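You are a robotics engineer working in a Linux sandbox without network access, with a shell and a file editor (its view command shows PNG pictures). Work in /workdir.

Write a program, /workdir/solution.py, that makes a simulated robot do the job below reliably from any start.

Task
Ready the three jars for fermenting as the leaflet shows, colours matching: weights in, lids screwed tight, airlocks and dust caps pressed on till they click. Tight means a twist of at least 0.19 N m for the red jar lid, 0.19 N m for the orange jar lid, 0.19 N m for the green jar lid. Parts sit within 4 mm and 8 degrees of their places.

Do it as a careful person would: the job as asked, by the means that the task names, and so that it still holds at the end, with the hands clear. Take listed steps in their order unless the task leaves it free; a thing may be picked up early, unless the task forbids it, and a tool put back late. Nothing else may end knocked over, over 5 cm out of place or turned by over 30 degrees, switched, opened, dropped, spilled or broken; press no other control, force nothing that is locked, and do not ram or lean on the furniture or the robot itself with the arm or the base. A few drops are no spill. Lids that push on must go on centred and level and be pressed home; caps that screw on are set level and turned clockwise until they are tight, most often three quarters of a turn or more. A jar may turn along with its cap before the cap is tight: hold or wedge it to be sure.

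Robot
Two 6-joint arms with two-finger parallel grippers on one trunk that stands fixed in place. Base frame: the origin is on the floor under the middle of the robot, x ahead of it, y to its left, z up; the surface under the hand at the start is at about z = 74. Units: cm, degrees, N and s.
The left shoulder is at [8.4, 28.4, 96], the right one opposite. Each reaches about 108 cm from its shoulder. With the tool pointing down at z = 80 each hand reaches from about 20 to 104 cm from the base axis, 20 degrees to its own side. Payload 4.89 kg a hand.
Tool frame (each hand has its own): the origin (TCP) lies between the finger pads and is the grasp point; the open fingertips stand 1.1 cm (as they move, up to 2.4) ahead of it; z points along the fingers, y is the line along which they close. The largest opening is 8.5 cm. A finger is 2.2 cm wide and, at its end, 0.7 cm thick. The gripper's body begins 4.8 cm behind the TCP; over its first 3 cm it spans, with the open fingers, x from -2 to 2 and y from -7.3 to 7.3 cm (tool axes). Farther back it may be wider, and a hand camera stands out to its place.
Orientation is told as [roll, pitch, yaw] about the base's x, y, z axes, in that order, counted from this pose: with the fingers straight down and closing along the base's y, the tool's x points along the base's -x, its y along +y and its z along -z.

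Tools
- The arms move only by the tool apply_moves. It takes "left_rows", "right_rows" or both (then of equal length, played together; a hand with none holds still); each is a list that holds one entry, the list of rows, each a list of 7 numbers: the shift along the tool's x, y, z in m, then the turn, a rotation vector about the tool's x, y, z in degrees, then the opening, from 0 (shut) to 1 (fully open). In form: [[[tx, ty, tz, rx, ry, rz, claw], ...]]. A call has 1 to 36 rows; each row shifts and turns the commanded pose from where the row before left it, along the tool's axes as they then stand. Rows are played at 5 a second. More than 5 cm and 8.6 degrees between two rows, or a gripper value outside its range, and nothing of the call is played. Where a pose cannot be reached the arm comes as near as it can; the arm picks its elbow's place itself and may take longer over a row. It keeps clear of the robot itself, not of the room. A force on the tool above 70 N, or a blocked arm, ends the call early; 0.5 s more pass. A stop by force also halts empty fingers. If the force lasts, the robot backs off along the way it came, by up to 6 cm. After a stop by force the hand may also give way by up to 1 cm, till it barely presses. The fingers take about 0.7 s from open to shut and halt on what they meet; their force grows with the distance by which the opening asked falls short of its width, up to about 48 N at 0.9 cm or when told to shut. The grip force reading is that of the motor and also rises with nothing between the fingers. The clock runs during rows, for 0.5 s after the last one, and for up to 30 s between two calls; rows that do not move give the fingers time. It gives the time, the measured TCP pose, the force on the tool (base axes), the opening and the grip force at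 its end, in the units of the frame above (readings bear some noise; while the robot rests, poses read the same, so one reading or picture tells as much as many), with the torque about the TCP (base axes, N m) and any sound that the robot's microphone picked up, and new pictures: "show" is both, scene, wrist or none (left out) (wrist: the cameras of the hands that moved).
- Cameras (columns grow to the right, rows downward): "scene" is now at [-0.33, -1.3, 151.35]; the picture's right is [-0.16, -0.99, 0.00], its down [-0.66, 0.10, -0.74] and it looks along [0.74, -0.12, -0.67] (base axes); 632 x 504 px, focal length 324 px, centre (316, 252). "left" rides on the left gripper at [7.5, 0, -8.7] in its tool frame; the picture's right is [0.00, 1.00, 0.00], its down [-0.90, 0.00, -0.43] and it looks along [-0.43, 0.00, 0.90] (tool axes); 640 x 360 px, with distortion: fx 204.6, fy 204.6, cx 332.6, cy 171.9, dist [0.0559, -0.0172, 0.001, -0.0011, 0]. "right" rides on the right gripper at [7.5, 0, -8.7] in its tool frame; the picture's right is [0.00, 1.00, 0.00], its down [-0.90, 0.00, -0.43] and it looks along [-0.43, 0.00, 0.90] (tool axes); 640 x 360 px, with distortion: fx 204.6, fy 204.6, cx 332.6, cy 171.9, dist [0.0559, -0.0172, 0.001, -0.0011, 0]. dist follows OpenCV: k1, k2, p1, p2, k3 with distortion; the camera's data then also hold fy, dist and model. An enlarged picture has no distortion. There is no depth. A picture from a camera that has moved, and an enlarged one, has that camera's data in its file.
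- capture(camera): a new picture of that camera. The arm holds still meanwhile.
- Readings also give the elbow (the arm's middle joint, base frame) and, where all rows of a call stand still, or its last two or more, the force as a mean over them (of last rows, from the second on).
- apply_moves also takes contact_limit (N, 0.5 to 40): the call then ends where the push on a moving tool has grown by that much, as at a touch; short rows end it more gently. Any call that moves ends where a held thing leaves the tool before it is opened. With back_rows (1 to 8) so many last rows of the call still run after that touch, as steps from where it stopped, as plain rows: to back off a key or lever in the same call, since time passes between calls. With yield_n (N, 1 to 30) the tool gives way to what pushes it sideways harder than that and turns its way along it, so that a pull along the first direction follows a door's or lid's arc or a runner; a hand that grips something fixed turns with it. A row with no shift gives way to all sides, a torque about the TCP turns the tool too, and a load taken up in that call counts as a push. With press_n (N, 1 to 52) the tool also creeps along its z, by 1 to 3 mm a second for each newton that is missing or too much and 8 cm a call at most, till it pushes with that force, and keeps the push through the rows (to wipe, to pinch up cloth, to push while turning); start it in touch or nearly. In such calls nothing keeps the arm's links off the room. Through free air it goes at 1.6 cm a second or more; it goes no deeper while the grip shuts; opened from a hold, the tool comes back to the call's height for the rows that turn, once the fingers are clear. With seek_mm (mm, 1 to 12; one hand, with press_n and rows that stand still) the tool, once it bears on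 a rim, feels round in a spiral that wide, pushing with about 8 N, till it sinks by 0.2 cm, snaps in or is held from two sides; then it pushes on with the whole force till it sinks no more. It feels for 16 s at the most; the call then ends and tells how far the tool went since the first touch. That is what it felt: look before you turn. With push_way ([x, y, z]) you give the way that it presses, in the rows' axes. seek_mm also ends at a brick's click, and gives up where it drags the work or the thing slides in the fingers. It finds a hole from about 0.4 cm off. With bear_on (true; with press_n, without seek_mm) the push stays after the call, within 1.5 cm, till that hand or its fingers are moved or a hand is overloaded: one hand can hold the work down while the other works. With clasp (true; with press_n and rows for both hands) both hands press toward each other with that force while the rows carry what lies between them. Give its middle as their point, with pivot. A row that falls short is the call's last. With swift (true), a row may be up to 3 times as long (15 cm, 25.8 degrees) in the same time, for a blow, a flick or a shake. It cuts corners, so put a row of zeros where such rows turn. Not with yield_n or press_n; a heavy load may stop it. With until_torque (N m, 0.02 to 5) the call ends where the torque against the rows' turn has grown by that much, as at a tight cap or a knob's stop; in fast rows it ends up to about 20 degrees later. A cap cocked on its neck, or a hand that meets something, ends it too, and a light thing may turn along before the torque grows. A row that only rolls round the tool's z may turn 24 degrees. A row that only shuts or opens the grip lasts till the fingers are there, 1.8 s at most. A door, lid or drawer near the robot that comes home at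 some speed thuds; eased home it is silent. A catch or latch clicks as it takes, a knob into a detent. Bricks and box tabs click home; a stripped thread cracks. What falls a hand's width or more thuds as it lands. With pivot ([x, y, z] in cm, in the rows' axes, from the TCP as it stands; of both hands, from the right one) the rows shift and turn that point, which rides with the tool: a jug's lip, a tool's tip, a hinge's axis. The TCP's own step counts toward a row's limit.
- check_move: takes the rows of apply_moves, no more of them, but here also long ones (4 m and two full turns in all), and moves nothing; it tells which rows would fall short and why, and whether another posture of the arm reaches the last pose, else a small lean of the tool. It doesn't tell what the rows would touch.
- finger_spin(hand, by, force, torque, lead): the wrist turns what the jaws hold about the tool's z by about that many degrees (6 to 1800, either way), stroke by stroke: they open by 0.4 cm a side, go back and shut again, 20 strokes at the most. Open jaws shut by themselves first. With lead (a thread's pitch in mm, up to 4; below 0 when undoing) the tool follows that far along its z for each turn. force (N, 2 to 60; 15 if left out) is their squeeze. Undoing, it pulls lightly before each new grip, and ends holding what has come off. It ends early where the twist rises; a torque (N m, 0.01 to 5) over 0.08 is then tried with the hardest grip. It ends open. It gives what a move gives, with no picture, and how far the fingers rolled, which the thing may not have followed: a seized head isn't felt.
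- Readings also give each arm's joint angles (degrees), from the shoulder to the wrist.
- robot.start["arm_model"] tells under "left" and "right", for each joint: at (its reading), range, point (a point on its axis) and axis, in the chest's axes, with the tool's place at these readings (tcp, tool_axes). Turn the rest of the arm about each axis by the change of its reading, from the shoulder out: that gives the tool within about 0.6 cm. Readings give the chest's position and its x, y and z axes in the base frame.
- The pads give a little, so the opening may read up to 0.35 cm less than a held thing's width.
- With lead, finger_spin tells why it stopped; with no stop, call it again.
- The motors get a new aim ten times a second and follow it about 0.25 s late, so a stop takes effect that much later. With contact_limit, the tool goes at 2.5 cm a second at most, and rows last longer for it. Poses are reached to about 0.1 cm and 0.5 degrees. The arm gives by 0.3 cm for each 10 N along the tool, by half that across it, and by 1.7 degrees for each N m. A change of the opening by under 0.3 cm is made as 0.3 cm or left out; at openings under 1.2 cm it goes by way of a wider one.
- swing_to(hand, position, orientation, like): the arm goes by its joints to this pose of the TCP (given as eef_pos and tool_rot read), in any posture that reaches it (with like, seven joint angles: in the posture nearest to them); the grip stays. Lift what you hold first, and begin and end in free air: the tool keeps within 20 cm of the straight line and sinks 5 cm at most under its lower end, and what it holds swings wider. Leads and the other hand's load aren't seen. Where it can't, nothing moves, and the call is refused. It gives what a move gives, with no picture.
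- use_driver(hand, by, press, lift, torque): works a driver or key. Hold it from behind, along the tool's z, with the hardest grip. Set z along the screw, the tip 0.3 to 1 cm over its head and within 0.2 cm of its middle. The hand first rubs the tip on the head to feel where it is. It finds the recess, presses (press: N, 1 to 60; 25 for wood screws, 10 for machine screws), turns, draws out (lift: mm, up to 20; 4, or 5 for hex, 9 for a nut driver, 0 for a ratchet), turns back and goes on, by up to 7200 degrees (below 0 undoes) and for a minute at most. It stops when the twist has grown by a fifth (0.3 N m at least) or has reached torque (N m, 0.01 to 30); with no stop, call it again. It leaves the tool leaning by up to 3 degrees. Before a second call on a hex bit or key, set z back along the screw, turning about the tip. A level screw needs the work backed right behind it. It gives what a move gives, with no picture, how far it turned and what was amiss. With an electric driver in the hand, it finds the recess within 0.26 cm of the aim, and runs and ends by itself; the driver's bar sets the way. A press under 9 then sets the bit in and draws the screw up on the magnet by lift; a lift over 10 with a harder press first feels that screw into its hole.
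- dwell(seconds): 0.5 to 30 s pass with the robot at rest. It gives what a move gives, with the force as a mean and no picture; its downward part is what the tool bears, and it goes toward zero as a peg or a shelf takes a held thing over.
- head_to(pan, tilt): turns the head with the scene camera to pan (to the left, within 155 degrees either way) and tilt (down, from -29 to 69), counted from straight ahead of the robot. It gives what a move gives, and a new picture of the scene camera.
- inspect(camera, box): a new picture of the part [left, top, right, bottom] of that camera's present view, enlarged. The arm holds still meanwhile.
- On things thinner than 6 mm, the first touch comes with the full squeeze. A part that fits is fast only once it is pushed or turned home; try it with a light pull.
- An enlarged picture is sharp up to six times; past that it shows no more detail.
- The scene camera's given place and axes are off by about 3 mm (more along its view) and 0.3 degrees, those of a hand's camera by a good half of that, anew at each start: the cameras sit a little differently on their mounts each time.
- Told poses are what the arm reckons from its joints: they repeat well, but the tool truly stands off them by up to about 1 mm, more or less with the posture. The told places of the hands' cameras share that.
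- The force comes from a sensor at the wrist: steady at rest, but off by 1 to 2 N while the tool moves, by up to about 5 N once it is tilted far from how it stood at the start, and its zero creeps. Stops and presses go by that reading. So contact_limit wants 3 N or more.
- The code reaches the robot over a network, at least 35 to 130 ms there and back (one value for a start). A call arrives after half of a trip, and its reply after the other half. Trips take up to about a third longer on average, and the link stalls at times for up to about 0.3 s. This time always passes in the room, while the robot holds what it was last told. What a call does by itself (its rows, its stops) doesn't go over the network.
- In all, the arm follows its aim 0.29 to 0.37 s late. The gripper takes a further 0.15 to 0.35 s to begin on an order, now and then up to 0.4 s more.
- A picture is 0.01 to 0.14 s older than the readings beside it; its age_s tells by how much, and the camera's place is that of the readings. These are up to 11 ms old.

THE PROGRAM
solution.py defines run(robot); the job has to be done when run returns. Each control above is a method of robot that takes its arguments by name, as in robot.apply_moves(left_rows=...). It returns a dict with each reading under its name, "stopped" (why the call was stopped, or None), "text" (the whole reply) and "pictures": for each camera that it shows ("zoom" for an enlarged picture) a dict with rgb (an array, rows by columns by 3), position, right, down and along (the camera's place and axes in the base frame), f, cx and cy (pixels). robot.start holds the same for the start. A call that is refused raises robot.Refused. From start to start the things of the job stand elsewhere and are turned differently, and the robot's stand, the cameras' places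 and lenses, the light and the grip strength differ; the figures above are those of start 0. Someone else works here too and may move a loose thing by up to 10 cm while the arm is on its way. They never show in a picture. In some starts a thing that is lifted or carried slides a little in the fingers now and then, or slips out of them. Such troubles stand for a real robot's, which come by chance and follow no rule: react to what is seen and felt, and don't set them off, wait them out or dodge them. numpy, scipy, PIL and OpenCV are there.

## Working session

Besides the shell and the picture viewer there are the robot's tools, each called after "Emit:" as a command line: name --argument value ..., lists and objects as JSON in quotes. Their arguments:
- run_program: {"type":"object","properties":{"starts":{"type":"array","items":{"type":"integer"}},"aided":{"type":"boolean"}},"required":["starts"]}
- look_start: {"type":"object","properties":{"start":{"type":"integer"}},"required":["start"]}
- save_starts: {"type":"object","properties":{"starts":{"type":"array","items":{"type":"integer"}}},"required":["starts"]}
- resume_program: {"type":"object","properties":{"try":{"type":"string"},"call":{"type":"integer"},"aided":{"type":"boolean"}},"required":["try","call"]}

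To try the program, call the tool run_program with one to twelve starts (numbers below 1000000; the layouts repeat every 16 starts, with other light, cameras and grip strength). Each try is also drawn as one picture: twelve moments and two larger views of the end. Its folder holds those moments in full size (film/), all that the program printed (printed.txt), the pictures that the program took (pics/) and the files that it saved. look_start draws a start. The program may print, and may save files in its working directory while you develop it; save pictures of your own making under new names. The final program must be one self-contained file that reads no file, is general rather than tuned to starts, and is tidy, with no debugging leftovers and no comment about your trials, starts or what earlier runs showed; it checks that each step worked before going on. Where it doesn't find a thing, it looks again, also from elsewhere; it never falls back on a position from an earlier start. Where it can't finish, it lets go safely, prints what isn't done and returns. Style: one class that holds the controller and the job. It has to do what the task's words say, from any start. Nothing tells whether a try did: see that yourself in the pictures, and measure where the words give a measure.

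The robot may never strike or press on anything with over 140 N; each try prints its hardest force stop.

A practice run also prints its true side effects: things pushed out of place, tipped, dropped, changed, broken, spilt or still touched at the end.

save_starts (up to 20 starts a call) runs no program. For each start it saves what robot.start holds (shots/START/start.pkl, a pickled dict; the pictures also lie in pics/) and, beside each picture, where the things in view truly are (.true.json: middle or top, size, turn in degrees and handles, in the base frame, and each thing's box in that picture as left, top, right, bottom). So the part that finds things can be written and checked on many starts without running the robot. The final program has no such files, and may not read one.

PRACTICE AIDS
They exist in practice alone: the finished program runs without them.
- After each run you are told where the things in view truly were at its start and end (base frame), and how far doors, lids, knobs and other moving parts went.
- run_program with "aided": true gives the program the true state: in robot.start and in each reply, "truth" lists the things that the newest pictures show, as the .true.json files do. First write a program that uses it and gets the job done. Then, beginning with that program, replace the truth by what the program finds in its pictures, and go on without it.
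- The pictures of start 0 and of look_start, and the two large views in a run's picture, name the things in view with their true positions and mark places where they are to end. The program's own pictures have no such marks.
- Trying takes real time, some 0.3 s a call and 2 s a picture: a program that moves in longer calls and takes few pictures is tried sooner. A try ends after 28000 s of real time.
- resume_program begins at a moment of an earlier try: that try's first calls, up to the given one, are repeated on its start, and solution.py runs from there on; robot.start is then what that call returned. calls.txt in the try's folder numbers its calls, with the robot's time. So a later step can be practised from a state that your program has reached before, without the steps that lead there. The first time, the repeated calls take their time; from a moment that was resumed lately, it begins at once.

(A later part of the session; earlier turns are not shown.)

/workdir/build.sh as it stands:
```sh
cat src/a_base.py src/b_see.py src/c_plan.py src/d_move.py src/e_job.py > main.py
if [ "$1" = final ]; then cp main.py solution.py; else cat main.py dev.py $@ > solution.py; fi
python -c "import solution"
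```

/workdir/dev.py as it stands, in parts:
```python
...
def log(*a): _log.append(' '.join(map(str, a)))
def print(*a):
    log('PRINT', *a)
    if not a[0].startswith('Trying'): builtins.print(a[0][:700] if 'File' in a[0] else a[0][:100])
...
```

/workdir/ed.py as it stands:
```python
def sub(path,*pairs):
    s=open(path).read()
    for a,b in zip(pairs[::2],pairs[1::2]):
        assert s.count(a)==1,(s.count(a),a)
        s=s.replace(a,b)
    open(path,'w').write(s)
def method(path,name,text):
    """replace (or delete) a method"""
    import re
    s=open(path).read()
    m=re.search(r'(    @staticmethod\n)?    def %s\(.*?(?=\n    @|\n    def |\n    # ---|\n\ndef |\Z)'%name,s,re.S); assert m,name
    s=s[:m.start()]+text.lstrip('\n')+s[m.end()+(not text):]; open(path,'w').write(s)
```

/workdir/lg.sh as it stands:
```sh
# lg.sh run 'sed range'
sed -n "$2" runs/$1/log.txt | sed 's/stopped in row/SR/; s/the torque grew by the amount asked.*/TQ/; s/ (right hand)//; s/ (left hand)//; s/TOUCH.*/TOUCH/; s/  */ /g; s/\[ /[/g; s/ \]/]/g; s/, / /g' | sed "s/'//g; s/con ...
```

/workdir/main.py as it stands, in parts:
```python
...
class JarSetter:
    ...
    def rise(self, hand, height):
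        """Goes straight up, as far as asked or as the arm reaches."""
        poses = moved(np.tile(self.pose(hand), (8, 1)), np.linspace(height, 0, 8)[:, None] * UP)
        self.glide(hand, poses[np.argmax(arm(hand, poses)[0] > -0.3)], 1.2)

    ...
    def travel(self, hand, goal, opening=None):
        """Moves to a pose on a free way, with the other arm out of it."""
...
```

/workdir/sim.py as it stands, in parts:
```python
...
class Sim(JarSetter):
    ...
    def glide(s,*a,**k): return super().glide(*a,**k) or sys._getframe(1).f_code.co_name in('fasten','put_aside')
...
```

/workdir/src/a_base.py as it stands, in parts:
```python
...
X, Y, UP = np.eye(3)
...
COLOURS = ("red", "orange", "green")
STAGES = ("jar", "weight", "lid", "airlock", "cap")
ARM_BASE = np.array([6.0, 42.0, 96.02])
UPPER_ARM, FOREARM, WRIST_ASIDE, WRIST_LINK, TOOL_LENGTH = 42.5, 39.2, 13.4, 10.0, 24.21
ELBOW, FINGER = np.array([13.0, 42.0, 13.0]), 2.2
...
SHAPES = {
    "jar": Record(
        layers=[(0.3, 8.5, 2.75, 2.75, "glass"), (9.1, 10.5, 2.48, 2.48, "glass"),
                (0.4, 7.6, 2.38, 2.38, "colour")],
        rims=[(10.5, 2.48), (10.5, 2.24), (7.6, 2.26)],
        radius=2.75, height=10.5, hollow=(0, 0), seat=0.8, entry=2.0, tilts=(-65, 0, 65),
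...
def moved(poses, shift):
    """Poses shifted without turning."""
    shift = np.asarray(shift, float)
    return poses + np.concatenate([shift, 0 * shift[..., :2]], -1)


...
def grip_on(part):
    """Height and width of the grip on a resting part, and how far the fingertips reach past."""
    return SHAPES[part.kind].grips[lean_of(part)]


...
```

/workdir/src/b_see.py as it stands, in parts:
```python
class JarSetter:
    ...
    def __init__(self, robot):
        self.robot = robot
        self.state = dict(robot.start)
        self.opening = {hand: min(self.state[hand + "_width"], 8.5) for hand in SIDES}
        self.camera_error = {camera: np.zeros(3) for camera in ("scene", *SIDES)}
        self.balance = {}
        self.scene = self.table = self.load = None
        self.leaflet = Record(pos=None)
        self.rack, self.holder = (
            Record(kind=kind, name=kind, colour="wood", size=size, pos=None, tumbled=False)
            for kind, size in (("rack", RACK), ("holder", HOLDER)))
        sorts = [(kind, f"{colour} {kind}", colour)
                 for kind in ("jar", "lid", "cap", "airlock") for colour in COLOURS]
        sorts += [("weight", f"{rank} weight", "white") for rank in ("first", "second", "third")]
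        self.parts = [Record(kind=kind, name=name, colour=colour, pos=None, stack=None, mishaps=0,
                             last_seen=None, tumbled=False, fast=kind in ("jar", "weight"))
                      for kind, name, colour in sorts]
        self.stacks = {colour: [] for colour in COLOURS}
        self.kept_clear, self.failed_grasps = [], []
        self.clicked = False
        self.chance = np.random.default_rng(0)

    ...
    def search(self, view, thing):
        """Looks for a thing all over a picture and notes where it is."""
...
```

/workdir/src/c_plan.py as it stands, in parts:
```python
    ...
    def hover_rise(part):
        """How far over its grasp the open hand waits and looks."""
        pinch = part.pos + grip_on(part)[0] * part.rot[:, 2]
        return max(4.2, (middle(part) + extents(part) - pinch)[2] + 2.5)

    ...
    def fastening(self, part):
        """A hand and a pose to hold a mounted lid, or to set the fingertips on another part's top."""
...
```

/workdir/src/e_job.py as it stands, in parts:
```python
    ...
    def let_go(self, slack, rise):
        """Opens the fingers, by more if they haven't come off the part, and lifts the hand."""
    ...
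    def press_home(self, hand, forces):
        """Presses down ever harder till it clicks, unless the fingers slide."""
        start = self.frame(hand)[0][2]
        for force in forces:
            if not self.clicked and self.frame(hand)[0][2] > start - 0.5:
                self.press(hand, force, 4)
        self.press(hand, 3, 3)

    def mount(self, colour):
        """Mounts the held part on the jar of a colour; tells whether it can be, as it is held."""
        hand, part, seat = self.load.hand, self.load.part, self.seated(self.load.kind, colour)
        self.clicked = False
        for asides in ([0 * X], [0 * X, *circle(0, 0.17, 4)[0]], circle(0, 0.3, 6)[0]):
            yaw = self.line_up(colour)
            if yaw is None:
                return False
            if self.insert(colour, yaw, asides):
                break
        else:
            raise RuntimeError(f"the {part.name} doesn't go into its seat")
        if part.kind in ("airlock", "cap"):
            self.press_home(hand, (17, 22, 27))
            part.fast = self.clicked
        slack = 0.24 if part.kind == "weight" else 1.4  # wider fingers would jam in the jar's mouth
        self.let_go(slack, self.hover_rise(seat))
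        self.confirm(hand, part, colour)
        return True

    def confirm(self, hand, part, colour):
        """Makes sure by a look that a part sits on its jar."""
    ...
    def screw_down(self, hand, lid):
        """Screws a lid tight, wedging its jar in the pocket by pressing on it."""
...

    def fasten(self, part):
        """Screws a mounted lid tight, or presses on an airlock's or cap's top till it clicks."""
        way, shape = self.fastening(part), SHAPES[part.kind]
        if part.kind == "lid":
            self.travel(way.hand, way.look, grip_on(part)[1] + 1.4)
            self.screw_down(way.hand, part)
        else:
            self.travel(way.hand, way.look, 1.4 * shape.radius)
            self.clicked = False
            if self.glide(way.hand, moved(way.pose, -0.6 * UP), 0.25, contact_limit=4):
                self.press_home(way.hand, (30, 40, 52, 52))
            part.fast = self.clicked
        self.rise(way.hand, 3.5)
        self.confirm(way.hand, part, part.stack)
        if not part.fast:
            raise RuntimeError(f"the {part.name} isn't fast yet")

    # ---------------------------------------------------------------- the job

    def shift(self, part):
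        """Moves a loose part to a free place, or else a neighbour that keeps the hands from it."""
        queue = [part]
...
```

```bash
cd /workdir && PYTHONPATH=. python - <<'E'
from ed import *
sub('src/e_job.py','''            self.press_home(hand, (17, 22, 27))
            part.fast = self.clicked
''','''            self.press_home(hand, (17, 22, 27))
''','''        self.let_go(slack, self.hover_rise(seat))
        self.confirm(hand, part, colour)
''','''        self.let_go(slack, self.hover_rise(seat))
        part.fast = self.clicked if part.kind in PUSH_FITS else part.kind != "lid"
        self.confirm(hand, part, colour)
''','''        if part.kind in ("airlock", "cap"):
''','''        if part.kind in PUSH_FITS:
''')
method('src/e_job.py','fasten','''
    def fasten(self, part):
        """Screws a mounted lid tight, or presses on an airlock's or cap's top till it clicks."""
        way, self.clicked = self.fastening(part), False
        if part.kind == "lid":
            self.travel(way.hand, way.look, grip_on(part)[1] + 1.4)
            self.screw_down(way.hand, part)
        else:
            self.travel(way.hand, way.look, 1.4 * SHAPES[part.kind].radius)
            if self.glide(way.hand, moved(way.pose, -0.6 * UP), 0.25, contact_limit=4):
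                self.press_home(way.hand, (30, 40, 52, 52))
                part.pushes += 1
        self.rise(way.hand, 3.5)
        part.fast |= self.clicked and part.kind in PUSH_FITS
        self.confirm(way.hand, part, part.stack)
        if not part.fast and part.pushes > 2:
            print(f"No click was heard from the {part.name}, but it sits in its place and goes no deeper.")
            part.fast = True
        if not part.fast:
            raise RuntimeError(f"the {part.name} isn't fast yet")
''')
sub('src/a_base.py','''STAGES = ("jar", "weight", "lid", "airlock", "cap")
''','''STAGES = ("jar", "weight", "lid", "airlock", "cap")
PUSH_FITS = ("airlock", "cap")
''')
sub('src/b_see.py','''                             last_seen=None, tumbled=False, fast=kind in ("jar", "weight"))
''','''                             pushes=0, last_seen=None, tumbled=False, fast=kind in ("jar", "weight"))
''')
E
./build.sh; python sim.py -b 0 1 2 11
python - <<'E'
import glob,re,collections
C=collections.Counter()
for d in sorted(glob.glob('runs/02[0-8]_*/log.txt')):
    for l in open(d):
        m=re.search(r'heard: (.*)',l)
        if m: C[(l.split()[2],re.findall(r"'press_n': (\d+)",l)[:1].__str__(),m.group(1)[:30])]+=1
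for k in sorted(C): print(k,C[k])
E
grep -h PRINT runs/028_*/log.txt | sort | uniq -c; n=$(grep -n "MOUNT .* lid" runs/028_start92/log.txt | head -1| cut -d: -f1); ./lg.sh 028_start92 "$((n+10)),$((n+50))p" 150 | grep -v "grip\|glide"
```

```text
0 OK cpu8 sim493 ops17 
1 OK cpu12 sim522 ops19 
2 OK cpu11 sim529 ops18 
11 OK cpu9 sim478 ops16 
('grip', '[]', 'snap') 1
('grip', '[]', 'thud') 6
('press', "['12']", 'snap') 3
('press', "['17']", 'snap') 70
('press', "['22']", 'snap') 97
('press', "['27']", 'snap') 97
('press', "['30']", 'snap') 12
('press', "['40']", 'snap') 66
('travel', '[]', 'crash, thud, thud, thud, thud') 1
('travel', '[]', 'thud / stopped in row 11 (righ') 1
      1 PRINT Giving up: the red cap isn't fast yet. Not done: red cap.
      1 PRINT Trying again: the green jar doesn't lie as the grasp was planned.
      1 PRINT Trying again: the holder has moved.
      1 PRINT Trying again: the orange airlock doesn't lie as the grasp was planned.
      1 PRINT Trying again: the orange cap doesn't lie as the grasp was planned.
      2 PRINT Trying again: the red airlock doesn't lie as the grasp was planned.
     12 PRINT Trying again: the red cap isn't fast yet.
 fit96 z49 find_seated green lid q0.87 d[-0.02 -0.01 0.34] err [-0.01 0.1 0.04] tilt 0.0/0 
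ADVANCE lid call 178
 #179 t361.3 travel r n5 [86.99 -23.54 89.32 -45.2 0.1] F [0.0 -0.3 0.8] M [0.03 -0.03 -0.03] w 7.16 0.1 
 #180 t364.0 roll r n10 [87.03 -23.5 89.34 -189.9 0.3] F [0.0 -0.2 -0.1] M [0.02 0.01 -0.02] w 7.16 0.2 
 #183 t372.8 roll r n19 [87.04 -23.49 86.13 -124.9 0.1] F [-2.2 -0.4 11.3] M [-0.03 0.11 0.03] w 5.76 43.9 {press_n: 12 until_torque: 0.12} 
 #185 t378.4 roll r n13 [87.05 -23.46 85.5 -190.4 0.2] F [-0.3 -0.3 -0.2] M [0.04 -0.03 -0.02] w 7.24 0.0 
 #188 t385.4 roll r n19 [87.05 -23.53 86.22 28.2 0.5] F [-0.8 0.7 0.2] M [0.05 0.08 -0.06] w 5.8 42.9 {press_n: 12 until_torque: 0.12} SR 11: TQ
 #189 t389.7 roll r n19 [87.27 -23.51 86.06 13. 1.2] F [-3.1 -1.1 2.9] M [0.02 0.02 -0.06] w 5.8 43.2 {press_n: 24 until_torque: 0.30000000000000004} 
 #190 t393.4 roll r n9 [87.41 -23.37 85.58 -0.69 1.3] F [-3.1 -0.9 3.1] M [-0.1 -0.01 -0.07] w 5.72 39.6 {press_n: 24 until_torque: 0.3000000000000000
 #191 t396.1 roll r n6 [87.43 -23.34 85.54 -9.89 1.8] F [-7.2 -1.2 25.5] M [-0.27 0.05 0.28] w 5.72 39.5 {press_n: 27 until_torque: 0.4300000000000000
 fit97 z50 find_seated green lid q0.86 d[0.17 0.2 -0.16] err [-0.01 0.11 0.04] tilt 0.0/0 
ADVANCE lid call 194
 #195 t402.2 travel r n6 [87.19 -23.31 89.36 -30. 0.2] F [-0.1 0.1 -0.4] M [-0.01 0.01 -0.03] w 7.16 0.1 
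 #196 t404.8 roll r n9 [87.19 -23.33 89.37 -190.4 -0.] F [-0.3 -0.3 -0.1] M [0.04 -0.01 -0.05] w 7.2 0.0 
 #199 t409.9 roll r n19 [87.18 -23.29 86.43 -207.5 -0.1] F [-0.7 -1.9 1.1] M [-0.09 -0.04 -0.07] w 5.72 43.0 {press_n: 12 until_torque: 0.12} SR 3: TQ
 #200 t411.0 roll r n2 [87.18 -23.31 86.43 -190.6 -0.2] F [-2.7 -2.9 10.9] M [-0.03 0.12 -0.26] w 5.72 43.5 {press_n: 12} 
 #202 t414.4 roll r n1 [87.18 -23.22 85.78 -190.1 -0.3] F [-0.3 -0.1 0.3] M [0.0 -0.04 -0.03] w 7.2 0.1 
 #205 t418.5 roll r n19 [87.22 -23.26 86.41 -204.7 0.1] F [-0.7 -1.3 0.7] M [0.0 -0.07 -0.09] w 5.72 43.5 {press_n: 12 until_torque: 0.12} SR 3: TQ
 #206 t419.9 roll r n19 [87.27 -23.28 86.4 -208.1 -0.2] F [-2.6 -1.7 2.8] M [-0.02 0.03 -0.06] w 5.72 42.6 {press_n: 24 until_torque: 0.34} SR 4: TQ
 #207 t421.1 roll r n9 [87.27 -23.28 86.37 -210.1 -0.5] F [-2.7 -1.6 3.4] M [-0.05 -0.04 -0.06] w 5.72 42.3 {press_n: 24 until_torque: 0.3100000000000
 #208 t423.8 roll r n6 [87.34 -23.23 86.3 -219.1 -0.8] F [-3.0 -0.6 3.6] M [0.02 0.0 -0.02] w 5.68 42.3 {press_n: 27 until_torque: 0.43000000000000005
 fit98 z51 find_seated green lid q0.88 d[0.37 0.24 -0.2] err [0.08 0.05 0.] tilt 0.0/0 
ADVANCE lid call 211
TAKE orange lid [74.62 -19.85 74.95] right [74.62 -19.85 76.32 0. 0.] open 8.5 cost 3.9 direct True
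 #212 t433.6 travel r n25 [74.59 -19.93 80.63 -0.1 -0.1] F [-0.2 -0.6 0.1] M [0.08 -0.01 0.01] w 8.48 0.1 
 fit99 z52 refind orange lid q0.91 d[0.01 -0.03 0.07] err [-0.06 0.02 0.12] tilt 0.0/0 
 fit100 z52 refind orange lid q0.91 d[0.01 -0.03 0.08] err [-0.07 0.02 0.13] tilt 0.0/0 
```

```bash
cd /workdir && ./build.sh final && cmp main.py solution.py && wc -l solution.py && grep -n "truth\|open(\|pickle" solution.py; cp solution.py final_v1.py
```

```text
1713 solution.py
```

Emit:
run_program --starts '[112,113,114,115,116,117,118,119,120,121,122,123]'

```text
start 112: the program ran to its end; ended at 718 s after 376 calls; force stops 0; side effects: none; picture: runs/029_start112/film.png
truly, at the start (base frame, cm): jar holder middle [80.0, -9.7, 75.4], turned 6.0 degrees; radish jar middle [105.0, 14.6, 79.2], turned -58.0 degrees; pickling weight middle [70.2, 7.5, 75.1], turned -159.0 degrees; carrot jar middle [83.2, 24.8, 79.2], turned -118.0 degrees; pickling weight middle [91.8, 12.2, 75.1], turned -121.0 degrees; bean jar middle [68.3, 18.0, 79.2], turned 80.0 degrees; pickling weight middle [69.8, 31.4, 75.1], turned -76.0 degrees; red jar lid middle [71.0, -54.6, 74.9], turned 180.0 degrees; red airlock middle [74.7, -23.5, 75.6], turned 126.0 degrees; red dust cap middle [101.2, 6.1, 74.7], turned -79.0 degrees; orange jar lid middle [74.5, -42.5, 74.9], turned -17.0 degrees; orange airlock middle [89.3, -59.1, 75.6], turned -64.0 degrees; orange dust cap middle [86.6, 1.4, 74.7], turned 50.0 degrees; green jar lid middle [67.6, -33.1, 74.9], turned 126.0 degrees; green airlock middle [93.0, -22.0, 75.6], turned -109.0 degrees; green dust cap middle [76.9, -31.8, 74.7], turned -9.0 degrees
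truly, at the end (base frame, cm): jar holder middle [80.1, -9.7, 75.4], turned 6.0 degrees; radish jar middle [71.8, -10.4, 80.0], turned -92.0 degrees; pickling weight middle [71.8, -10.5, 83.5], turned 123.0 degrees; carrot jar middle [80.3, -9.6, 80.0], turned -95.0 degrees; pickling weight middle [88.7, -8.6, 83.5], turned 114.0 degrees; bean jar middle [88.7, -8.7, 80.0], turned 15.0 degrees; pickling weight middle [80.3, -9.5, 83.5], turned 175.0 degrees; red jar lid middle [71.8, -10.4, 85.0], turned 64.0 degrees; red airlock middle [71.8, -10.4, 88.5], turned 180.0 degrees; red dust cap middle [71.8, -10.4, 91.7], turned -63.0 degrees; orange jar lid middle [80.3, -9.6, 85.0], turned -178.0 degrees; orange airlock middle [80.3, -9.6, 88.5], turned -135.0 degrees; orange dust cap middle [80.3, -9.6, 91.7], turned 50.0 degrees; green jar lid middle [88.7, -8.7, 85.0], turned -111.0 degrees; green airlock middle [88.7, -8.7, 88.5], turned 180.0 degrees; green dust cap middle [88.7, -8.7, 91.7], turned -9.0 degrees
Trying again: the first weight slipped out of the fingers.

start 113: the program ran to its end; ended at 943 s after 513 calls; force stops 0; side effects: none; picture: runs/029_start113/film.png
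truly, at the start (base frame, cm): jar holder middle [86.8, -10.7, 75.4], turned -92.0 degrees; radish jar middle [74.9, 28.3, 79.2], turned -21.0 degrees; pickling weight middle [80.8, 11.6, 75.1], turned 167.0 degrees; carrot jar middle [84.2, 41.2, 79.2], turned 0.0 degrees; pickling weight middle [98.1, -1.8, 75.1], turned 79.0 degrees; bean jar middle [75.5, -9.7, 79.2], turned -163.0 degrees; pickling weight middle [98.2, 6.0, 75.1], turned -2.0 degrees; red jar lid middle [98.5, -39.7, 74.9], turned -157.0 degrees; red airlock middle [73.8, -33.0, 75.6], turned -70.0 degrees; red dust cap middle [71.6, -1.2, 74.7], turned -143.0 degrees; orange jar lid middle [99.2, -11.6, 74.9], turned -67.0 degrees; orange airlock middle [82.3, -54.2, 75.6], turned -179.0 degrees; orange dust cap middle [82.8, -37.1, 74.7], turned 63.0 degrees; green jar lid middle [68.2, -21.5, 74.9], turned -41.0 degrees; green airlock middle [75.5, -56.8, 75.6], turned -73.0 degrees; green dust cap middle [78.4, 1.4, 74.7], turned -169.0 degrees
truly, at the end (base frame, cm): jar holder middle [86.1, -12.4, 75.4], turned -92.0 degrees; radish jar middle [86.5, -3.8, 80.0], turned 76.0 degrees; pickling weight middle [86.0, -20.8, 83.5], turned 156.0 degrees; carrot jar middle [86.2, -12.2, 80.0], turned 100.0 degrees; pickling weight middle [86.6, -3.8, 83.5], turned -12.0 degrees; bean jar middle [86.0, -20.8, 80.0], turned -173.0 degrees; pickling weight middle [86.3, -12.1, 83.5], turned 9.0 degrees; red jar lid middle [86.5, -3.8, 85.0], turned 147.0 degrees; red airlock middle [86.5, -3.8, 88.5], turned -179.0 degrees; red dust cap middle [86.5, -3.8, 91.7], turned -143.0 degrees; orange jar lid middle [86.2, -12.2, 85.0], turned -159.0 degrees; orange airlock middle [86.2, -12.2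, 88.5], turned -180.0 degrees; orange dust cap middle [86.2, -12.2, 91.7], turned 3.0 degrees; green jar lid middle [86.0, -20.8, 85.0], turned 174.0 degrees; green airlock middle [86.0, -20.8, 88.5], turned -180.0 degrees; green dust cap middle [86.0, -20.8, 91.7], turned -169.0 degrees
Trying again: the red jar didn't land on the bare table.
Trying again: the red jar didn't land on the bare table.
Trying again: the red jar didn't land on the bare table.
Trying again: the red jar didn't land on the bare table.
Trying again: the red jar didn't land on the bare table.
Trying again: the red jar didn't land on the bare table.
Trying again: the red jar didn't land on the bare table.
Trying again: the red jar didn't land on the bare table.
Trying again: the red jar didn't land on the bare table.
Trying again: the red jar didn't land on the bare table.
Trying again: the red jar didn't land on the bare table.
Trying again: the red jar didn't land on the bare table.

start 114: the program ran to its end; ended at 766 s after 365 calls; force stops 0; side effects: none; picture: runs/029_start114/film.png
truly, at the start (base frame, cm): jar holder middle [86.0, -11.0, 75.4], turned -88.0 degrees; radish jar middle [90.5, 37.1, 79.2], turned -107.0 degrees; pickling weight middle [95.7, 9.6, 75.1], turned 44.0 degrees; carrot jar middle [93.0, 20.3, 79.2], turned -133.0 degrees; pickling weight middle [69.1, 13.1, 75.1], turned -27.0 degrees; bean jar middle [83.6, 21.4, 79.2], turned 116.0 degrees; pickling weight middle [71.3, 24.0, 75.1], turned 47.0 degrees; red jar lid middle [67.5, -45.0, 74.9], turned 40.0 degrees; red airlock middle [95.4, -7.1, 75.6], turned -121.0 degrees; red dust cap middle [65.6, -14.2, 74.7], turned 175.0 degrees; orange jar lid middle [80.8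, -32.0, 74.9], turned -115.0 degrees; orange airlock middle [71.8, -36.0, 75.6], turned -179.0 degrees; orange dust cap middle [73.2, -11.3, 74.7], turned -173.0 degrees; green jar lid middle [86.4, -54.8, 74.9], turned -68.0 degrees; green airlock middle [99.9, -45.3, 75.6], turned 156.0 degrees; green dust cap middle [76.2, 4.0, 74.7], turned 131.0 degrees
truly, at the end (base frame, cm): jar holder middle [86.2, -10.9, 75.4], turned -88.0 degrees; radish jar middle [86.1, -2.3, 80.0], turned -119.0 degrees; pickling weight middle [86.3, -2.3, 83.5], turned -103.0 degrees; carrot jar middle [86.4, -10.8, 80.0], turned 130.0 degrees; pickling weight middle [86.6, -19.2, 83.5], turned -40.0 degrees; bean jar middle [86.6, -19.3, 80.0], turned 73.0 degrees; pickling weight middle [86.5, -10.8, 83.5], turned 26.0 degrees; red jar lid middle [86.1, -2.3, 85.0], turned 32.0 degrees; red airlock middle [86.1, -2.3, 88.5], turned -170.0 degrees; red dust cap middle [86.1, -2.3, 91.7], turned 176.0 degrees; orange jar lid middle [86.4, -10.8, 85.0], turned 166.0 degrees; orange airlock middle [86.4, -10.8, 88.5], turned -179.0 degrees; orange dust cap middle [86.4, -10.8, 91.7], turned 126.0 degrees; green jar lid middle [86.6, -19.3, 85.0], turned 112.0 degrees; green airlock middle [86.6, -19.3, 88.5], turned 180.0 degrees; green dust cap middle [86.6, -19.3, 91.7], turned 131.0 degrees
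Trying again: the orange airlock doesn't lie as the grasp was planned.

start 115: the program ran to its end; ended at 562 s after 308 calls; force stops 0; side effects: none; picture: runs/029_start115/film.png
truly, at the start (base frame, cm): jar holder middle [86.7, -19.6, 75.4], turned -85.0 degrees; radish jar middle [105.6, 12.5, 79.2], turned 159.0 degrees; pickling weight middle [65.1, -23.8, 75.1], turned 93.0 degrees; carrot jar middle [89.8, 22.4, 79.2], turned -71.0 degrees; pickling weight middle [63.8, -10.2, 75.1], turned -179.0 degrees; bean jar middle [74.2, -20.7, 79.2], turned -44.0 degrees; pickling weight middle [82.5, 7.7, 75.1], turned -165.0 degrees; red jar lid middle [82.0, -55.8, 74.9], turned -15.0 degrees; red airlock middle [73.2, -64.8, 75.6], turned -25.0 degrees; red dust cap middle [75.5, 11.4, 74.7], turned -94.0 degrees; orange jar lid middle [95.6, -68.3, 74.9], turned -22.0 degrees; orange airlock middle [80.6, -30.6, 75.6], turned -121.0 degrees; orange dust cap middle [78.1, -36.7, 74.7], turned -1.0 degrees; green jar lid middle [98.1, -40.4, 74.9], turned -171.0 degrees; green airlock middle [97.5, -27.8, 75.6], turned -78.0 degrees; green dust cap middle [65.8, -36.7, 74.7], turned 157.0 degrees
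truly, at the end (base frame, cm): jar holder middle [86.9, -19.5, 75.4], turned -85.0 degrees; radish jar middle [86.3, -10.9, 80.0], turned 98.0 degrees; pickling weight middle [87.7, -28.1, 83.5], turned 75.0 degrees; carrot jar middle [87.0, -19.4, 80.0], turned -132.0 degrees; pickling weight middle [86.9, -19.3, 83.5], turned 161.0 degrees; bean jar middle [87.7, -28.1, 80.0], turned -62.0 degrees; pickling weight middle [86.3, -10.9, 83.5], turned 180.0 degrees; red jar lid middle [86.3, -10.9, 85.0], turned -56.0 degrees; red airlock middle [86.3, -10.9, 88.5], turned 180.0 degrees; red dust cap middle [86.3, -10.9, 91.7], turned -140.0 degrees; orange jar lid middle [87.0, -19.4, 85.0], turned -160.0 degrees; orange airlock middle [87.0, -19.4, 88.5], turned -165.0 degrees; orange dust cap middle [87.0, -19.4, 91.7], turned -1.0 degrees; green jar lid middle [87.7, -28.1, 85.0], turned 37.0 degrees; green airlock middle [87.7, -28.1, 88.5], turned 170.0 degrees; green dust cap middle [87.7, -28.1, 91.7], turned 156.0 degrees

start 116: the program ran to its end; ended at 672 s after 342 calls; force stops 0; side effects: none; picture: runs/029_start116/film.png
truly, at the start (base frame, cm): jar holder middle [87.8, -12.9, 75.4], turned 102.0 degrees; radish jar middle [87.0, 10.5, 79.2], turned 140.0 degrees; pickling weight middle [70.2, -11.0, 75.1], turned -144.0 degrees; carrot jar middle [93.6, 33.5, 79.2], turned 8.0 degrees; pickling weight middle [68.1, 2.1, 75.1], turned 22.0 degrees; bean jar middle [77.8, 30.1, 79.2], turned 74.0 degrees; pickling weight middle [69.1, 20.9, 75.1], turned -96.0 degrees; red jar lid middle [71.4, -48.3, 74.9], turned 122.0 degrees; red airlock middle [99.3, -41.7, 75.6], turned -133.0 degrees; red dust cap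 middle [70.4, -17.9, 74.7], turned 167.0 degrees; orange jar lid middle [70.2, -35.2, 74.9], turned -35.0 degrees; orange airlock middle [91.9, -58.2, 75.6], turned 145.0 degrees; orange dust cap middle [66.9, -27.1, 74.7], turned -88.0 degrees; green jar lid middle [82.5, -54.1, 74.9], turned 102.0 degrees; green airlock middle [96.6, -49.6, 75.6], turned -14.0 degrees; green dust cap middle [81.3, -35.0, 74.7], turned 2.0 degrees
truly, at the end (base frame, cm): jar holder middle [87.9, -12.8, 75.4], turned 101.0 degrees; radish jar middle [89.7, -21.0, 80.0], turned 89.0 degrees; pickling weight middle [86.5, -4.2, 83.5], turned 124.0 degrees; carrot jar middle [88.0, -12.6, 80.0], turned -75.0 degrees; pickling weight middle [89.7, -21.1, 83.5], turned -45.0 degrees; bean jar middle [86.3, -4.3, 80.0], turned 57.0 degrees; pickling weight middle [87.9, -12.6, 83.5], turned -151.0 degrees; red jar lid middle [89.7, -21.0, 85.0], turned -30.0 degrees; red airlock middle [89.7, -21.0, 88.5], turned -180.0 degrees; red dust cap middle [89.7, -21.0, 91.7], turned 92.0 degrees; orange jar lid middle [88.0, -12.6, 85.0], turned -165.0 degrees; orange airlock middle [88.0, -12.6, 88.5], turned -180.0 degrees; orange dust cap middle [88.0, -12.6, 91.7], turned 152.0 degrees; green jar lid middle [86.3, -4.3, 85.0], turned 116.0 degrees; green airlock middle [86.3, -4.3, 88.5], turned -172.0 degrees; green dust cap middle [86.3, -4.3, 91.7], turned -118.0 degrees

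start 117: the program ran to its end; ended at 680 s after 356 calls; force stops 0; side effects: none; picture: runs/029_start117/film.png
truly, at the start (base frame, cm): jar holder middle [86.3, -16.3, 75.4], turned -89.0 degrees; radish jar middle [70.2, -10.4, 79.2], turned -38.0 degrees; pickling weight middle [97.6, -2.9, 75.1], turned 13.0 degrees; carrot jar middle [69.2, 3.6, 79.2], turned -105.0 degrees; pickling weight middle [82.8, 11.2, 75.1], turned -138.0 degrees; bean jar middle [75.6, 23.7, 79.2], turned -176.0 degrees; pickling weight middle [91.6, 25.7, 75.1], turned 135.0 degrees; red jar lid middle [97.8, -39.9, 74.9], turned 64.0 degrees; red airlock middle [76.6, -52.8, 75.6], turned 147.0 degrees; red dust cap middle [73.7, -21.5, 74.7], turned 29.0 degrees; orange jar lid middle [68.0, -44.0, 74.9], turned -42.0 degrees; orange airlock middle [99.4, -49.8, 75.6], turned 115.0 degrees; orange dust cap middle [66.4, -21.1, 74.7], turned 39.0 degrees; green jar lid middle [82.0, -39.2, 74.9], turned -94.0 degrees; green airlock middle [71.9, -30.3, 75.6], turned -78.0 degrees; green dust cap middle [95.8, -27.6, 74.7], turned 158.0 degrees
truly, at the end (base frame, cm): jar holder middle [86.6, -16.2, 75.4], turned -90.0 degrees; radish jar middle [86.7, -7.6, 80.0], turned 25.0 degrees; pickling weight middle [86.8, -7.6, 83.5], turned 1.0 degrees; carrot jar middle [86.8, -16.1, 80.0], turned -117.0 degrees; pickling weight middle [86.9, -24.8, 83.5], turned -153.0 degrees; bean jar middle [86.8, -24.6, 80.0], turned 63.0 degrees; pickling weight middle [86.8, -16.1, 83.5], turned 123.0 degrees; red jar lid middle [86.7, -7.6, 85.0], turned 101.0 degrees; red airlock middle [86.7, -7.6, 88.5], turned 180.0 degrees; red dust cap middle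 [86.7, -7.6, 91.8], turned -91.0 degrees; orange jar lid middle [86.8, -16.1, 85.0], turned -99.0 degrees; orange airlock middle [86.8, -16.1, 88.5], turned 180.0 degrees; orange dust cap middle [86.8, -16.1, 91.7], turned -7.0 degrees; green jar lid middle [86.8, -24.6, 85.0], turned 124.0 degrees; green airlock middle [86.8, -24.6, 88.5], turned -180.0 degrees; green dust cap middle [86.8, -24.6, 91.7], turned 128.0 degrees

start 118: the program ran to its end; ended at 767 s after 381 calls; force stops 0; side effects: none; picture: runs/029_start118/film.png
truly, at the start (base frame, cm): jar holder middle [91.6, -5.1, 75.4], turned -92.0 degrees; radish jar middle [94.7, 28.4, 79.2], turned -12.0 degrees; pickling weight middle [81.4, 20.3, 75.1], turned -7.0 degrees; carrot jar middle [94.0, 18.5, 79.2], turned -9.0 degrees; pickling weight middle [67.7, 38.0, 75.1], turned -167.0 degrees; bean jar middle [76.6, 12.7, 79.2], turned 144.0 degrees; pickling weight middle [73.0, 27.5, 75.1], turned 41.0 degrees; red jar lid middle [77.6, -10.7, 74.9], turned 152.0 degrees; red airlock middle [82.3, -35.5, 75.6], turned 95.0 degrees; red dust cap middle [86.3, 13.5, 74.7], turned 138.0 degrees; orange jar lid middle [74.2, -39.0, 74.9], turned -105.0 degrees; orange airlock middle [74.3, -50.9, 75.6], turned 156.0 degrees; orange dust cap middle [70.1, -1.5, 74.7], turned 96.0 degrees; green jar lid middle [83.5, -51.1, 74.9], turned 95.0 degrees; green airlock middle [96.9, -37.8, 75.6], turned 73.0 degrees; green dust cap middle [82.6, -1.5, 74.7], turned -90.0 degrees
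truly, at the end (base frame, cm): jar holder middle [86.7, -5.1, 75.4], turned -86.0 degrees; radish jar middle [86.3, 3.3, 80.0], turned -30.0 degrees; pickling weight middle [86.9, -5.0, 83.5], turned -172.0 degrees; carrot jar middle [86.9, -4.9, 80.0], turned -99.0 degrees; pickling weight middle [86.3, 3.3, 83.5], turned -108.0 degrees; bean jar middle [87.4, -13.4, 80.0], turned 128.0 degrees; pickling weight middle [87.4, -13.4, 83.5], turned 26.0 degrees; red jar lid middle [86.3, 3.3, 85.0], turned 91.0 degrees; red airlock middle [86.3, 3.3, 88.5], turned -180.0 degrees; red dust cap middle [86.3, 3.3, 91.7], turned -162.0 degrees; orange jar lid middle [86.9, -4.9, 85.0], turned -90.0 degrees; orange airlock middle [86.9, -4.9, 88.5], turned -171.0 degrees; orange dust cap middle [86.9, -4.9, 91.7], turned 96.0 degrees; green jar lid middle [87.4, -13.4, 85.0], turned -49.0 degrees; green airlock middle [87.4, -13.4, 88.5], turned -169.0 degrees; green dust cap middle [87.4, -13.4, 91.7], turned -165.0 degrees

start 119: the program ran to its end; ended at 720 s after 335 calls; force stops 0; side effects: none; picture: runs/029_start119/film.png
truly, at the start (base frame, cm): jar holder middle [90.2, -7.0, 75.4], turned 89.0 degrees; radish jar middle [87.1, 44.3, 79.2], turned 86.0 degrees; pickling weight middle [79.4, -8.9, 75.1], turned -88.0 degrees; carrot jar middle [76.7, 22.7, 79.2], turned 179.0 degrees; pickling weight middle [77.3, -1.5, 75.1], turned 7.0 degrees; bean jar middle [73.5, 13.7, 79.2], turned -136.0 degrees; pickling weight middle [77.3, 4.8, 75.1], turned 6.0 degrees; red jar lid middle [70.3, -47.4, 74.9], turned 32.0 degrees; red airlock middle [96.0, -27.0, 75.6], turned 79.0 degrees; red dust cap middle [69.2, -26.3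, 74.7], turned -29.0 degrees; orange jar lid middle [78.3, -25.5, 74.9], turned 143.0 degrees; orange airlock middle [82.9, -48.9, 75.6], turned 93.0 degrees; orange dust cap middle [69.5, -8.8, 74.7], turned -145.0 degrees; green jar lid middle [101.4, -42.7, 74.9], turned 82.0 degrees; green airlock middle [69.2, -34.4, 75.6], turned -172.0 degrees; green dust cap middle [86.4, 17.6, 74.7], turned -121.0 degrees
truly, at the end (base frame, cm): jar holder middle [86.9, -6.4, 75.4], turned 101.0 degrees; radish jar middle [88.7, -14.6, 80.0], turned 18.0 degrees; pickling weight middle [87.1, -6.2, 83.5], turned 128.0 degrees; carrot jar middle [87.0, -6.3, 80.0], turned 66.0 degrees; pickling weight middle [88.7, -14.6, 83.5], turned -46.0 degrees; bean jar middle [85.4, 2.0, 80.0], turned -106.0 degrees; pickling weight middle [85.4, 1.9, 83.5], turned 52.0 degrees; red jar lid middle [88.7, -14.6, 85.0], turned -109.0 degrees; red airlock middle [88.7, -14.6, 88.5], turned -165.0 degrees; red dust cap middle [88.7, -14.6, 91.7], turned -118.0 degrees; orange jar lid middle [87.0, -6.3, 85.0], turned 165.0 degrees; orange airlock middle [87.0, -6.3, 88.5], turned -165.0 degrees; orange dust cap middle [87.0, -6.3, 91.7], turned 95.0 degrees; green jar lid middle [85.4, 2.0, 85.0], turned 57.0 degrees; green airlock middle [85.4, 2.0, 88.5], turned 180.0 degrees; green dust cap middle [85.4, 2.0, 91.7], turned -121.0 degrees

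start 120: the program ran to its end; ended at 745 s after 364 calls; force stops 0; side effects: none; picture: runs/029_start120/film.png
truly, at the start (base frame, cm): jar holder middle [86.9, -3.3, 75.4], turned -88.0 degrees; radish jar middle [77.1, 2.7, 79.2], turned 2.0 degrees; pickling weight middle [88.7, 19.7, 75.1], turned -46.0 degrees; carrot jar middle [94.5, 43.0, 79.2], turned -33.0 degrees; pickling weight middle [98.4, 8.1, 75.1], turned 57.0 degrees; bean jar middle [76.3, 11.3, 79.2], turned 149.0 degrees; pickling weight middle [78.0, 32.0, 75.1], turned 21.0 degrees; red jar lid middle [91.1, -50.2, 74.9], turned -70.0 degrees; red airlock middle [97.2, -4.9, 75.6], turned 110.0 degrees; red dust cap middle [66.0, -18.3, 74.7], turned -60.0 degrees; orange jar lid middle [78.4, -27.2, 74.9], turned 51.0 degrees; orange airlock middle [99.2, -32.5, 75.6], turned 126.0 degrees; orange dust cap middle [66.7, -28.8, 74.7], turned -17.0 degrees; green jar lid middle [98.0, -19.9, 74.9], turned -117.0 degrees; green airlock middle [77.4, -16.1, 75.6], turned 67.0 degrees; green dust cap middle [69.2, -0.3, 74.7], turned 73.0 degrees
truly, at the end (base frame, cm): jar holder middle [86.0, -3.3, 75.4], turned -89.0 degrees; radish jar middle [86.0, 5.3, 80.0], turned 23.0 degrees; pickling weight middle [86.5, -11.7, 83.5], turned -52.0 degrees; carrot jar middle [86.2, -3.2, 80.0], turned -118.0 degrees; pickling weight middle [86.3, -3.1, 83.5], turned -28.0 degrees; bean jar middle [86.4, -11.7, 80.0], turned -157.0 degrees; pickling weight middle [86.0, 5.3, 83.5], turned 55.0 degrees; red jar lid middle [86.0, 5.3, 85.0], turned -167.0 degrees; red airlock middle [86.0, 5.3, 88.5], turned -180.0 degrees; red dust cap middle [86.0, 5.3,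 91.7], turned 45.0 degrees; orange jar lid middle [86.2, -3.2, 85.0], turned 176.0 degrees; orange airlock middle [86.2, -3.2, 88.5], turned -180.0 degrees; orange dust cap middle [86.2, -3.2, 91.7], turned -17.0 degrees; green jar lid middle [86.4, -11.7, 85.0], turned 88.0 degrees; green airlock middle [86.4, -11.7, 88.5], turned 171.0 degrees; green dust cap middle [86.4, -11.7, 91.7], turned 15.0 degrees

start 121: the program ran to its end; ended at 634 s after 328 calls; force stops 0; side effects: none; picture: runs/029_start121/film.png
truly, at the start (base frame, cm): jar holder middle [83.2, -23.9, 75.4], turned -86.0 degrees; radish jar middle [102.5, 5.3, 79.2], turned -95.0 degrees; pickling weight middle [70.2, -1.6, 75.1], turned 61.0 degrees; carrot jar middle [79.7, 9.2, 79.2], turned 86.0 degrees; pickling weight middle [70.0, -21.3, 75.1], turned -16.0 degrees; bean jar middle [92.3, -0.6, 79.2], turned -157.0 degrees; pickling weight middle [83.4, 18.0, 75.1], turned -20.0 degrees; red jar lid middle [82.6, -56.4, 74.9], turned -176.0 degrees; red airlock middle [104.5, -45.3, 75.6], turned -143.0 degrees; red dust cap middle [76.8, -5.5, 74.7], turned -176.0 degrees; orange jar lid middle [80.3, -69.3, 74.9], turned 137.0 degrees; orange airlock middle [72.6, -34.1, 75.6], turned 95.0 degrees; orange dust cap middle [97.6, -37.5, 74.7], turned 69.0 degrees; green jar lid middle [69.9, -43.9, 74.9], turned -28.0 degrees; green airlock middle [95.1, -23.7, 75.6], turned 83.0 degrees; green dust cap middle [65.9, -28.5, 74.7], turned -177.0 degrees
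truly, at the end (base frame, cm): jar holder middle [83.4, -23.8, 75.4], turned -86.0 degrees; radish jar middle [82.9, -15.2, 80.0], turned -151.0 degrees; pickling weight middle [83.5, -23.7, 83.5], turned 55.0 degrees; carrot jar middle [83.5, -23.7, 80.0], turned 78.0 degrees; pickling weight middle [84.2, -32.2, 83.5], turned -55.0 degrees; bean jar middle [84.1, -32.2, 80.0], turned 74.0 degrees; pickling weight middle [82.9, -15.1, 83.5], turned -29.0 degrees; red jar lid middle [82.9, -15.2, 85.0], turned 141.0 degrees; red airlock middle [82.9, -15.2, 88.5], turned -180.0 degrees; red dust cap middle [82.9, -15.2, 91.7], turned -147.0 degrees; orange jar lid middle [83.5, -23.7, 85.0], turned 13.0 degrees; orange airlock middle [83.5, -23.7, 88.5], turned -166.0 degrees; orange dust cap middle [83.5, -23.7, 91.7], turned 53.0 degrees; green jar lid middle [84.1, -32.2, 85.0], turned 132.0 degrees; green airlock middle [84.1, -32.2, 88.5], turned -172.0 degrees; green dust cap middle [84.1, -32.2, 91.7], turned -177.0 degrees

start 122: the program ran to its end; ended at 684 s after 338 calls; force stops 0; side effects: none; picture: runs/029_start122/film.png
truly, at the start (base frame, cm): jar holder middle [85.6, -4.4, 75.4], turned -89.0 degrees; radish jar middle [81.5, 31.9, 79.2], turned 137.0 degrees; pickling weight middle [66.7, -1.7, 75.1], turned 55.0 degrees; carrot jar middle [70.6, 19.7, 79.2], turned 125.0 degrees; pickling weight middle [100.0, 25.3, 75.1], turned -119.0 degrees; bean jar middle [86.3, 19.6, 79.2], turned -73.0 degrees; pickling weight middle [66.4, 8.5, 75.1], turned -94.0 degrees; red jar lid middle [70.8, -48.8, 74.9], turned -91.0 degrees; red airlock middle [81.4, -26.3, 75.6], turned 110.0 degrees; red dust cap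 middle [66.5, -12.4, 74.7], turned -152.0 degrees; orange jar lid middle [97.6, 2.6, 74.9], turned 111.0 degrees; orange airlock middle [68.0, -31.6, 75.6], turned 170.0 degrees; orange dust cap middle [69.3, -22.7, 74.7], turned -103.0 degrees; green jar lid middle [79.1, -41.4, 74.9], turned 176.0 degrees; green airlock middle [75.8, -6.1, 75.6], turned -9.0 degrees; green dust cap middle [94.7, -17.5, 74.7], turned -133.0 degrees
truly, at the end (base frame, cm): jar holder middle [85.8, -4.4, 75.4], turned -89.0 degrees; radish jar middle [85.8, 4.2, 80.0], turned -173.0 degrees; pickling weight middle [86.1, -12.7, 83.5], turned 38.0 degrees; carrot jar middle [85.9, -4.2, 80.0], turned 27.0 degrees; pickling weight middle [86.0, -4.1, 83.5], turned 143.0 degrees; bean jar middle [86.1, -12.7, 80.0], turned -74.0 degrees; pickling weight middle [85.8, 4.2, 83.5], turned -31.0 degrees; red jar lid middle [85.8, 4.2, 85.0], turned -145.0 degrees; red airlock middle [85.8, 4.2, 88.5], turned 180.0 degrees; red dust cap middle [85.8, 4.2, 91.7], turned -47.0 degrees; orange jar lid middle [85.9, -4.2, 85.0], turned 1.0 degrees; orange airlock middle [85.9, -4.2, 88.5], turned 180.0 degrees; orange dust cap middle [85.9, -4.2, 91.7], turned 152.0 degrees; green jar lid middle [86.1, -12.7, 85.0], turned 28.0 degrees; green airlock middle [86.1, -12.7, 88.5], turned -171.0 degrees; green dust cap middle [86.1, -12.7, 91.7], turned -148.0 degrees

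start 123: the program ran to its end; ended at 672 s after 320 calls; force stops 0; side effects: none; picture: runs/029_start123/film.png
truly, at the start (base frame, cm): jar holder middle [89.7, -0.7, 75.4], turned -129.0 degrees; radish jar middle [66.7, 18.2, 79.2], turned -73.0 degrees; pickling weight middle [72.2, 7.1, 75.1], turned -92.0 degrees; carrot jar middle [74.8, 36.8, 79.2], turned -101.0 degrees; pickling weight middle [82.9, 24.2, 75.1], turned 2.0 degrees; bean jar middle [96.4, 26.1, 79.2], turned -108.0 degrees; pickling weight middle [94.3, 43.2, 75.1], turned 22.0 degrees; red jar lid middle [79.7, -27.9, 74.9], turned -114.0 degrees; red airlock middle [72.3, -44.5, 75.6], turned 75.0 degrees; red dust cap middle [80.9, 16.9, 74.7], turned -87.0 degrees; orange jar lid middle [103.4, -35.8, 74.9], turned -120.0 degrees; orange airlock middle [92.3, -32.2, 78.1], turned -85.0 degrees; orange dust cap middle [80.1, -40.9, 74.7], turned 157.0 degrees; green jar lid middle [72.0, -54.2, 74.9], turned 158.0 degrees; green airlock middle [91.1, -49.3, 75.6], turned 122.0 degrees; green dust cap middle [70.4, -19.9, 74.7], turned -39.0 degrees
truly, at the end (base frame, cm): jar holder middle [84.4, 0.7, 75.4], turned -118.0 degrees; radish jar middle [88.6, 8.3, 80.0], turned -19.0 degrees; pickling weight middle [80.4, -6.5, 83.5], turned -123.0 degrees; carrot jar middle [84.3, 0.9, 80.0], turned -68.0 degrees; pickling weight middle [88.6, 8.3, 83.5], turned 57.0 degrees; bean jar middle [80.3, -6.6, 80.0], turned 122.0 degrees; pickling weight middle [84.4, 1.0, 83.5], turned 99.0 degrees; red jar lid middle [88.6, 8.3, 85.0], turned 22.0 degrees; red airlock middle [88.6, 8.3, 88.5], turned 147.0 degrees; red dust cap middle [88.6, 8.3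, 91.7], turned -87.0 degrees; orange jar lid middle [84.3, 0.9, 85.0], turned 129.0 degrees; orange airlock middle [84.3, 0.9, 88.5], turned -86.0 degrees; orange dust cap middle [84.3, 0.9, 91.7], turned 157.0 degrees; green jar lid middle [80.3, -6.6, 85.0], turned 118.0 degrees; green airlock middle [80.3, -6.6, 88.5], turned -180.0 degrees; green dust cap middle [80.3, -6.6, 91.7], turned -39.0 degrees
```

```bash
cd /workdir; ls runs/029_start113 runs/029_start113/pics | head -40; sed -n 1,75p runs/029_start113/calls.txt | cut -c1-200
```

```text
runs/029_start113:
calls.txt
film
film.png
pics
printed.txt
solution.py

runs/029_start113/pics:
000_left.json
000_left.png
000_right.json
000_right.png
000_scene.json
000_scene.png
001_zoom.json
001_zoom.png
003_zoom.json
003_zoom.png
006_scene.json
006_scene.png
007_zoom.json
007_zoom.png
008_zoom.json
008_zoom.png
009_zoom.json
009_zoom.png
012_zoom.json
012_zoom.png
015_zoom.json
015_zoom.png
025_zoom.json
025_zoom.png
028_zoom.json
028_zoom.png
031_zoom.json
031_zoom.png
038_zoom.json
038_zoom.png
044_zoom.json
1 0.1 s inspect
2 2.8 s apply_moves
3 2.8 s inspect
4 5.8 s apply_moves
5 6.9 s head_to
6 7.0 s inspect
7 7.1 s inspect
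8 7.3 s inspect
9 14.0 s apply_moves
10 14.1 s inspect
11 20.7 s apply_moves
12 20.7 s inspect
13 23.7 s apply_moves
14 25.8 s apply_moves
15 26.8 s apply_moves
16 28.2 s apply_moves
17 30.6 s apply_moves
18 32.4 s apply_moves
19 33.9 s apply_moves
20 33.9 s inspect
21 37.5 s apply_moves
22 37.6 s inspect
23 38.5 s apply_moves
24 41.2 s apply_moves
25 41.2 s inspect
26 42.2 s apply_moves
27 44.3 s apply_moves
28 45.9 s apply_moves
29 49.6 s apply_moves
30 49.7 s inspect
31 51.3 s apply_moves
32 55.4 s apply_moves
33 57.2 s apply_moves
34 58.9 s apply_moves
35 59.0 s inspect
36 63.8 s apply_moves
37 67.3 s apply_moves
38 67.3 s inspect
39 68.3 s apply_moves
40 71.2 s apply_moves
41 71.2 s inspect
42 73.5 s apply_moves
43 75.7 s apply_moves
44 77.4 s apply_moves
45 83.0 s apply_moves
46 84.7 s apply_moves
47 86.3 s apply_moves
48 88.0 s apply_moves
49 88.0 s inspect
50 89.7 s apply_moves
51 91.4 s apply_moves
52 92.7 s apply_moves
53 94.4 s apply_moves
54 95.4 s apply_moves
55 97.1 s apply_moves
56 98.2 s apply_moves
57 99.8 s apply_moves
58 101.5 s apply_moves
59 103.1 s apply_moves
60 103.2 s inspect
61 108.7 s apply_moves
62 110.3 s apply_moves
63 110.3 s inspect
64 111.9 s apply_moves
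65 113.6 s apply_moves
66 114.8 s apply_moves
67 116.5 s apply_moves
68 117.7 s apply_moves
69 119.4 s apply_moves
70 124.4 s apply_moves
71 126.1 s apply_moves
72 126.1 s inspect
73 127.9 s apply_moves
74 129.5 s apply_moves
75 130.7 s apply_moves
```

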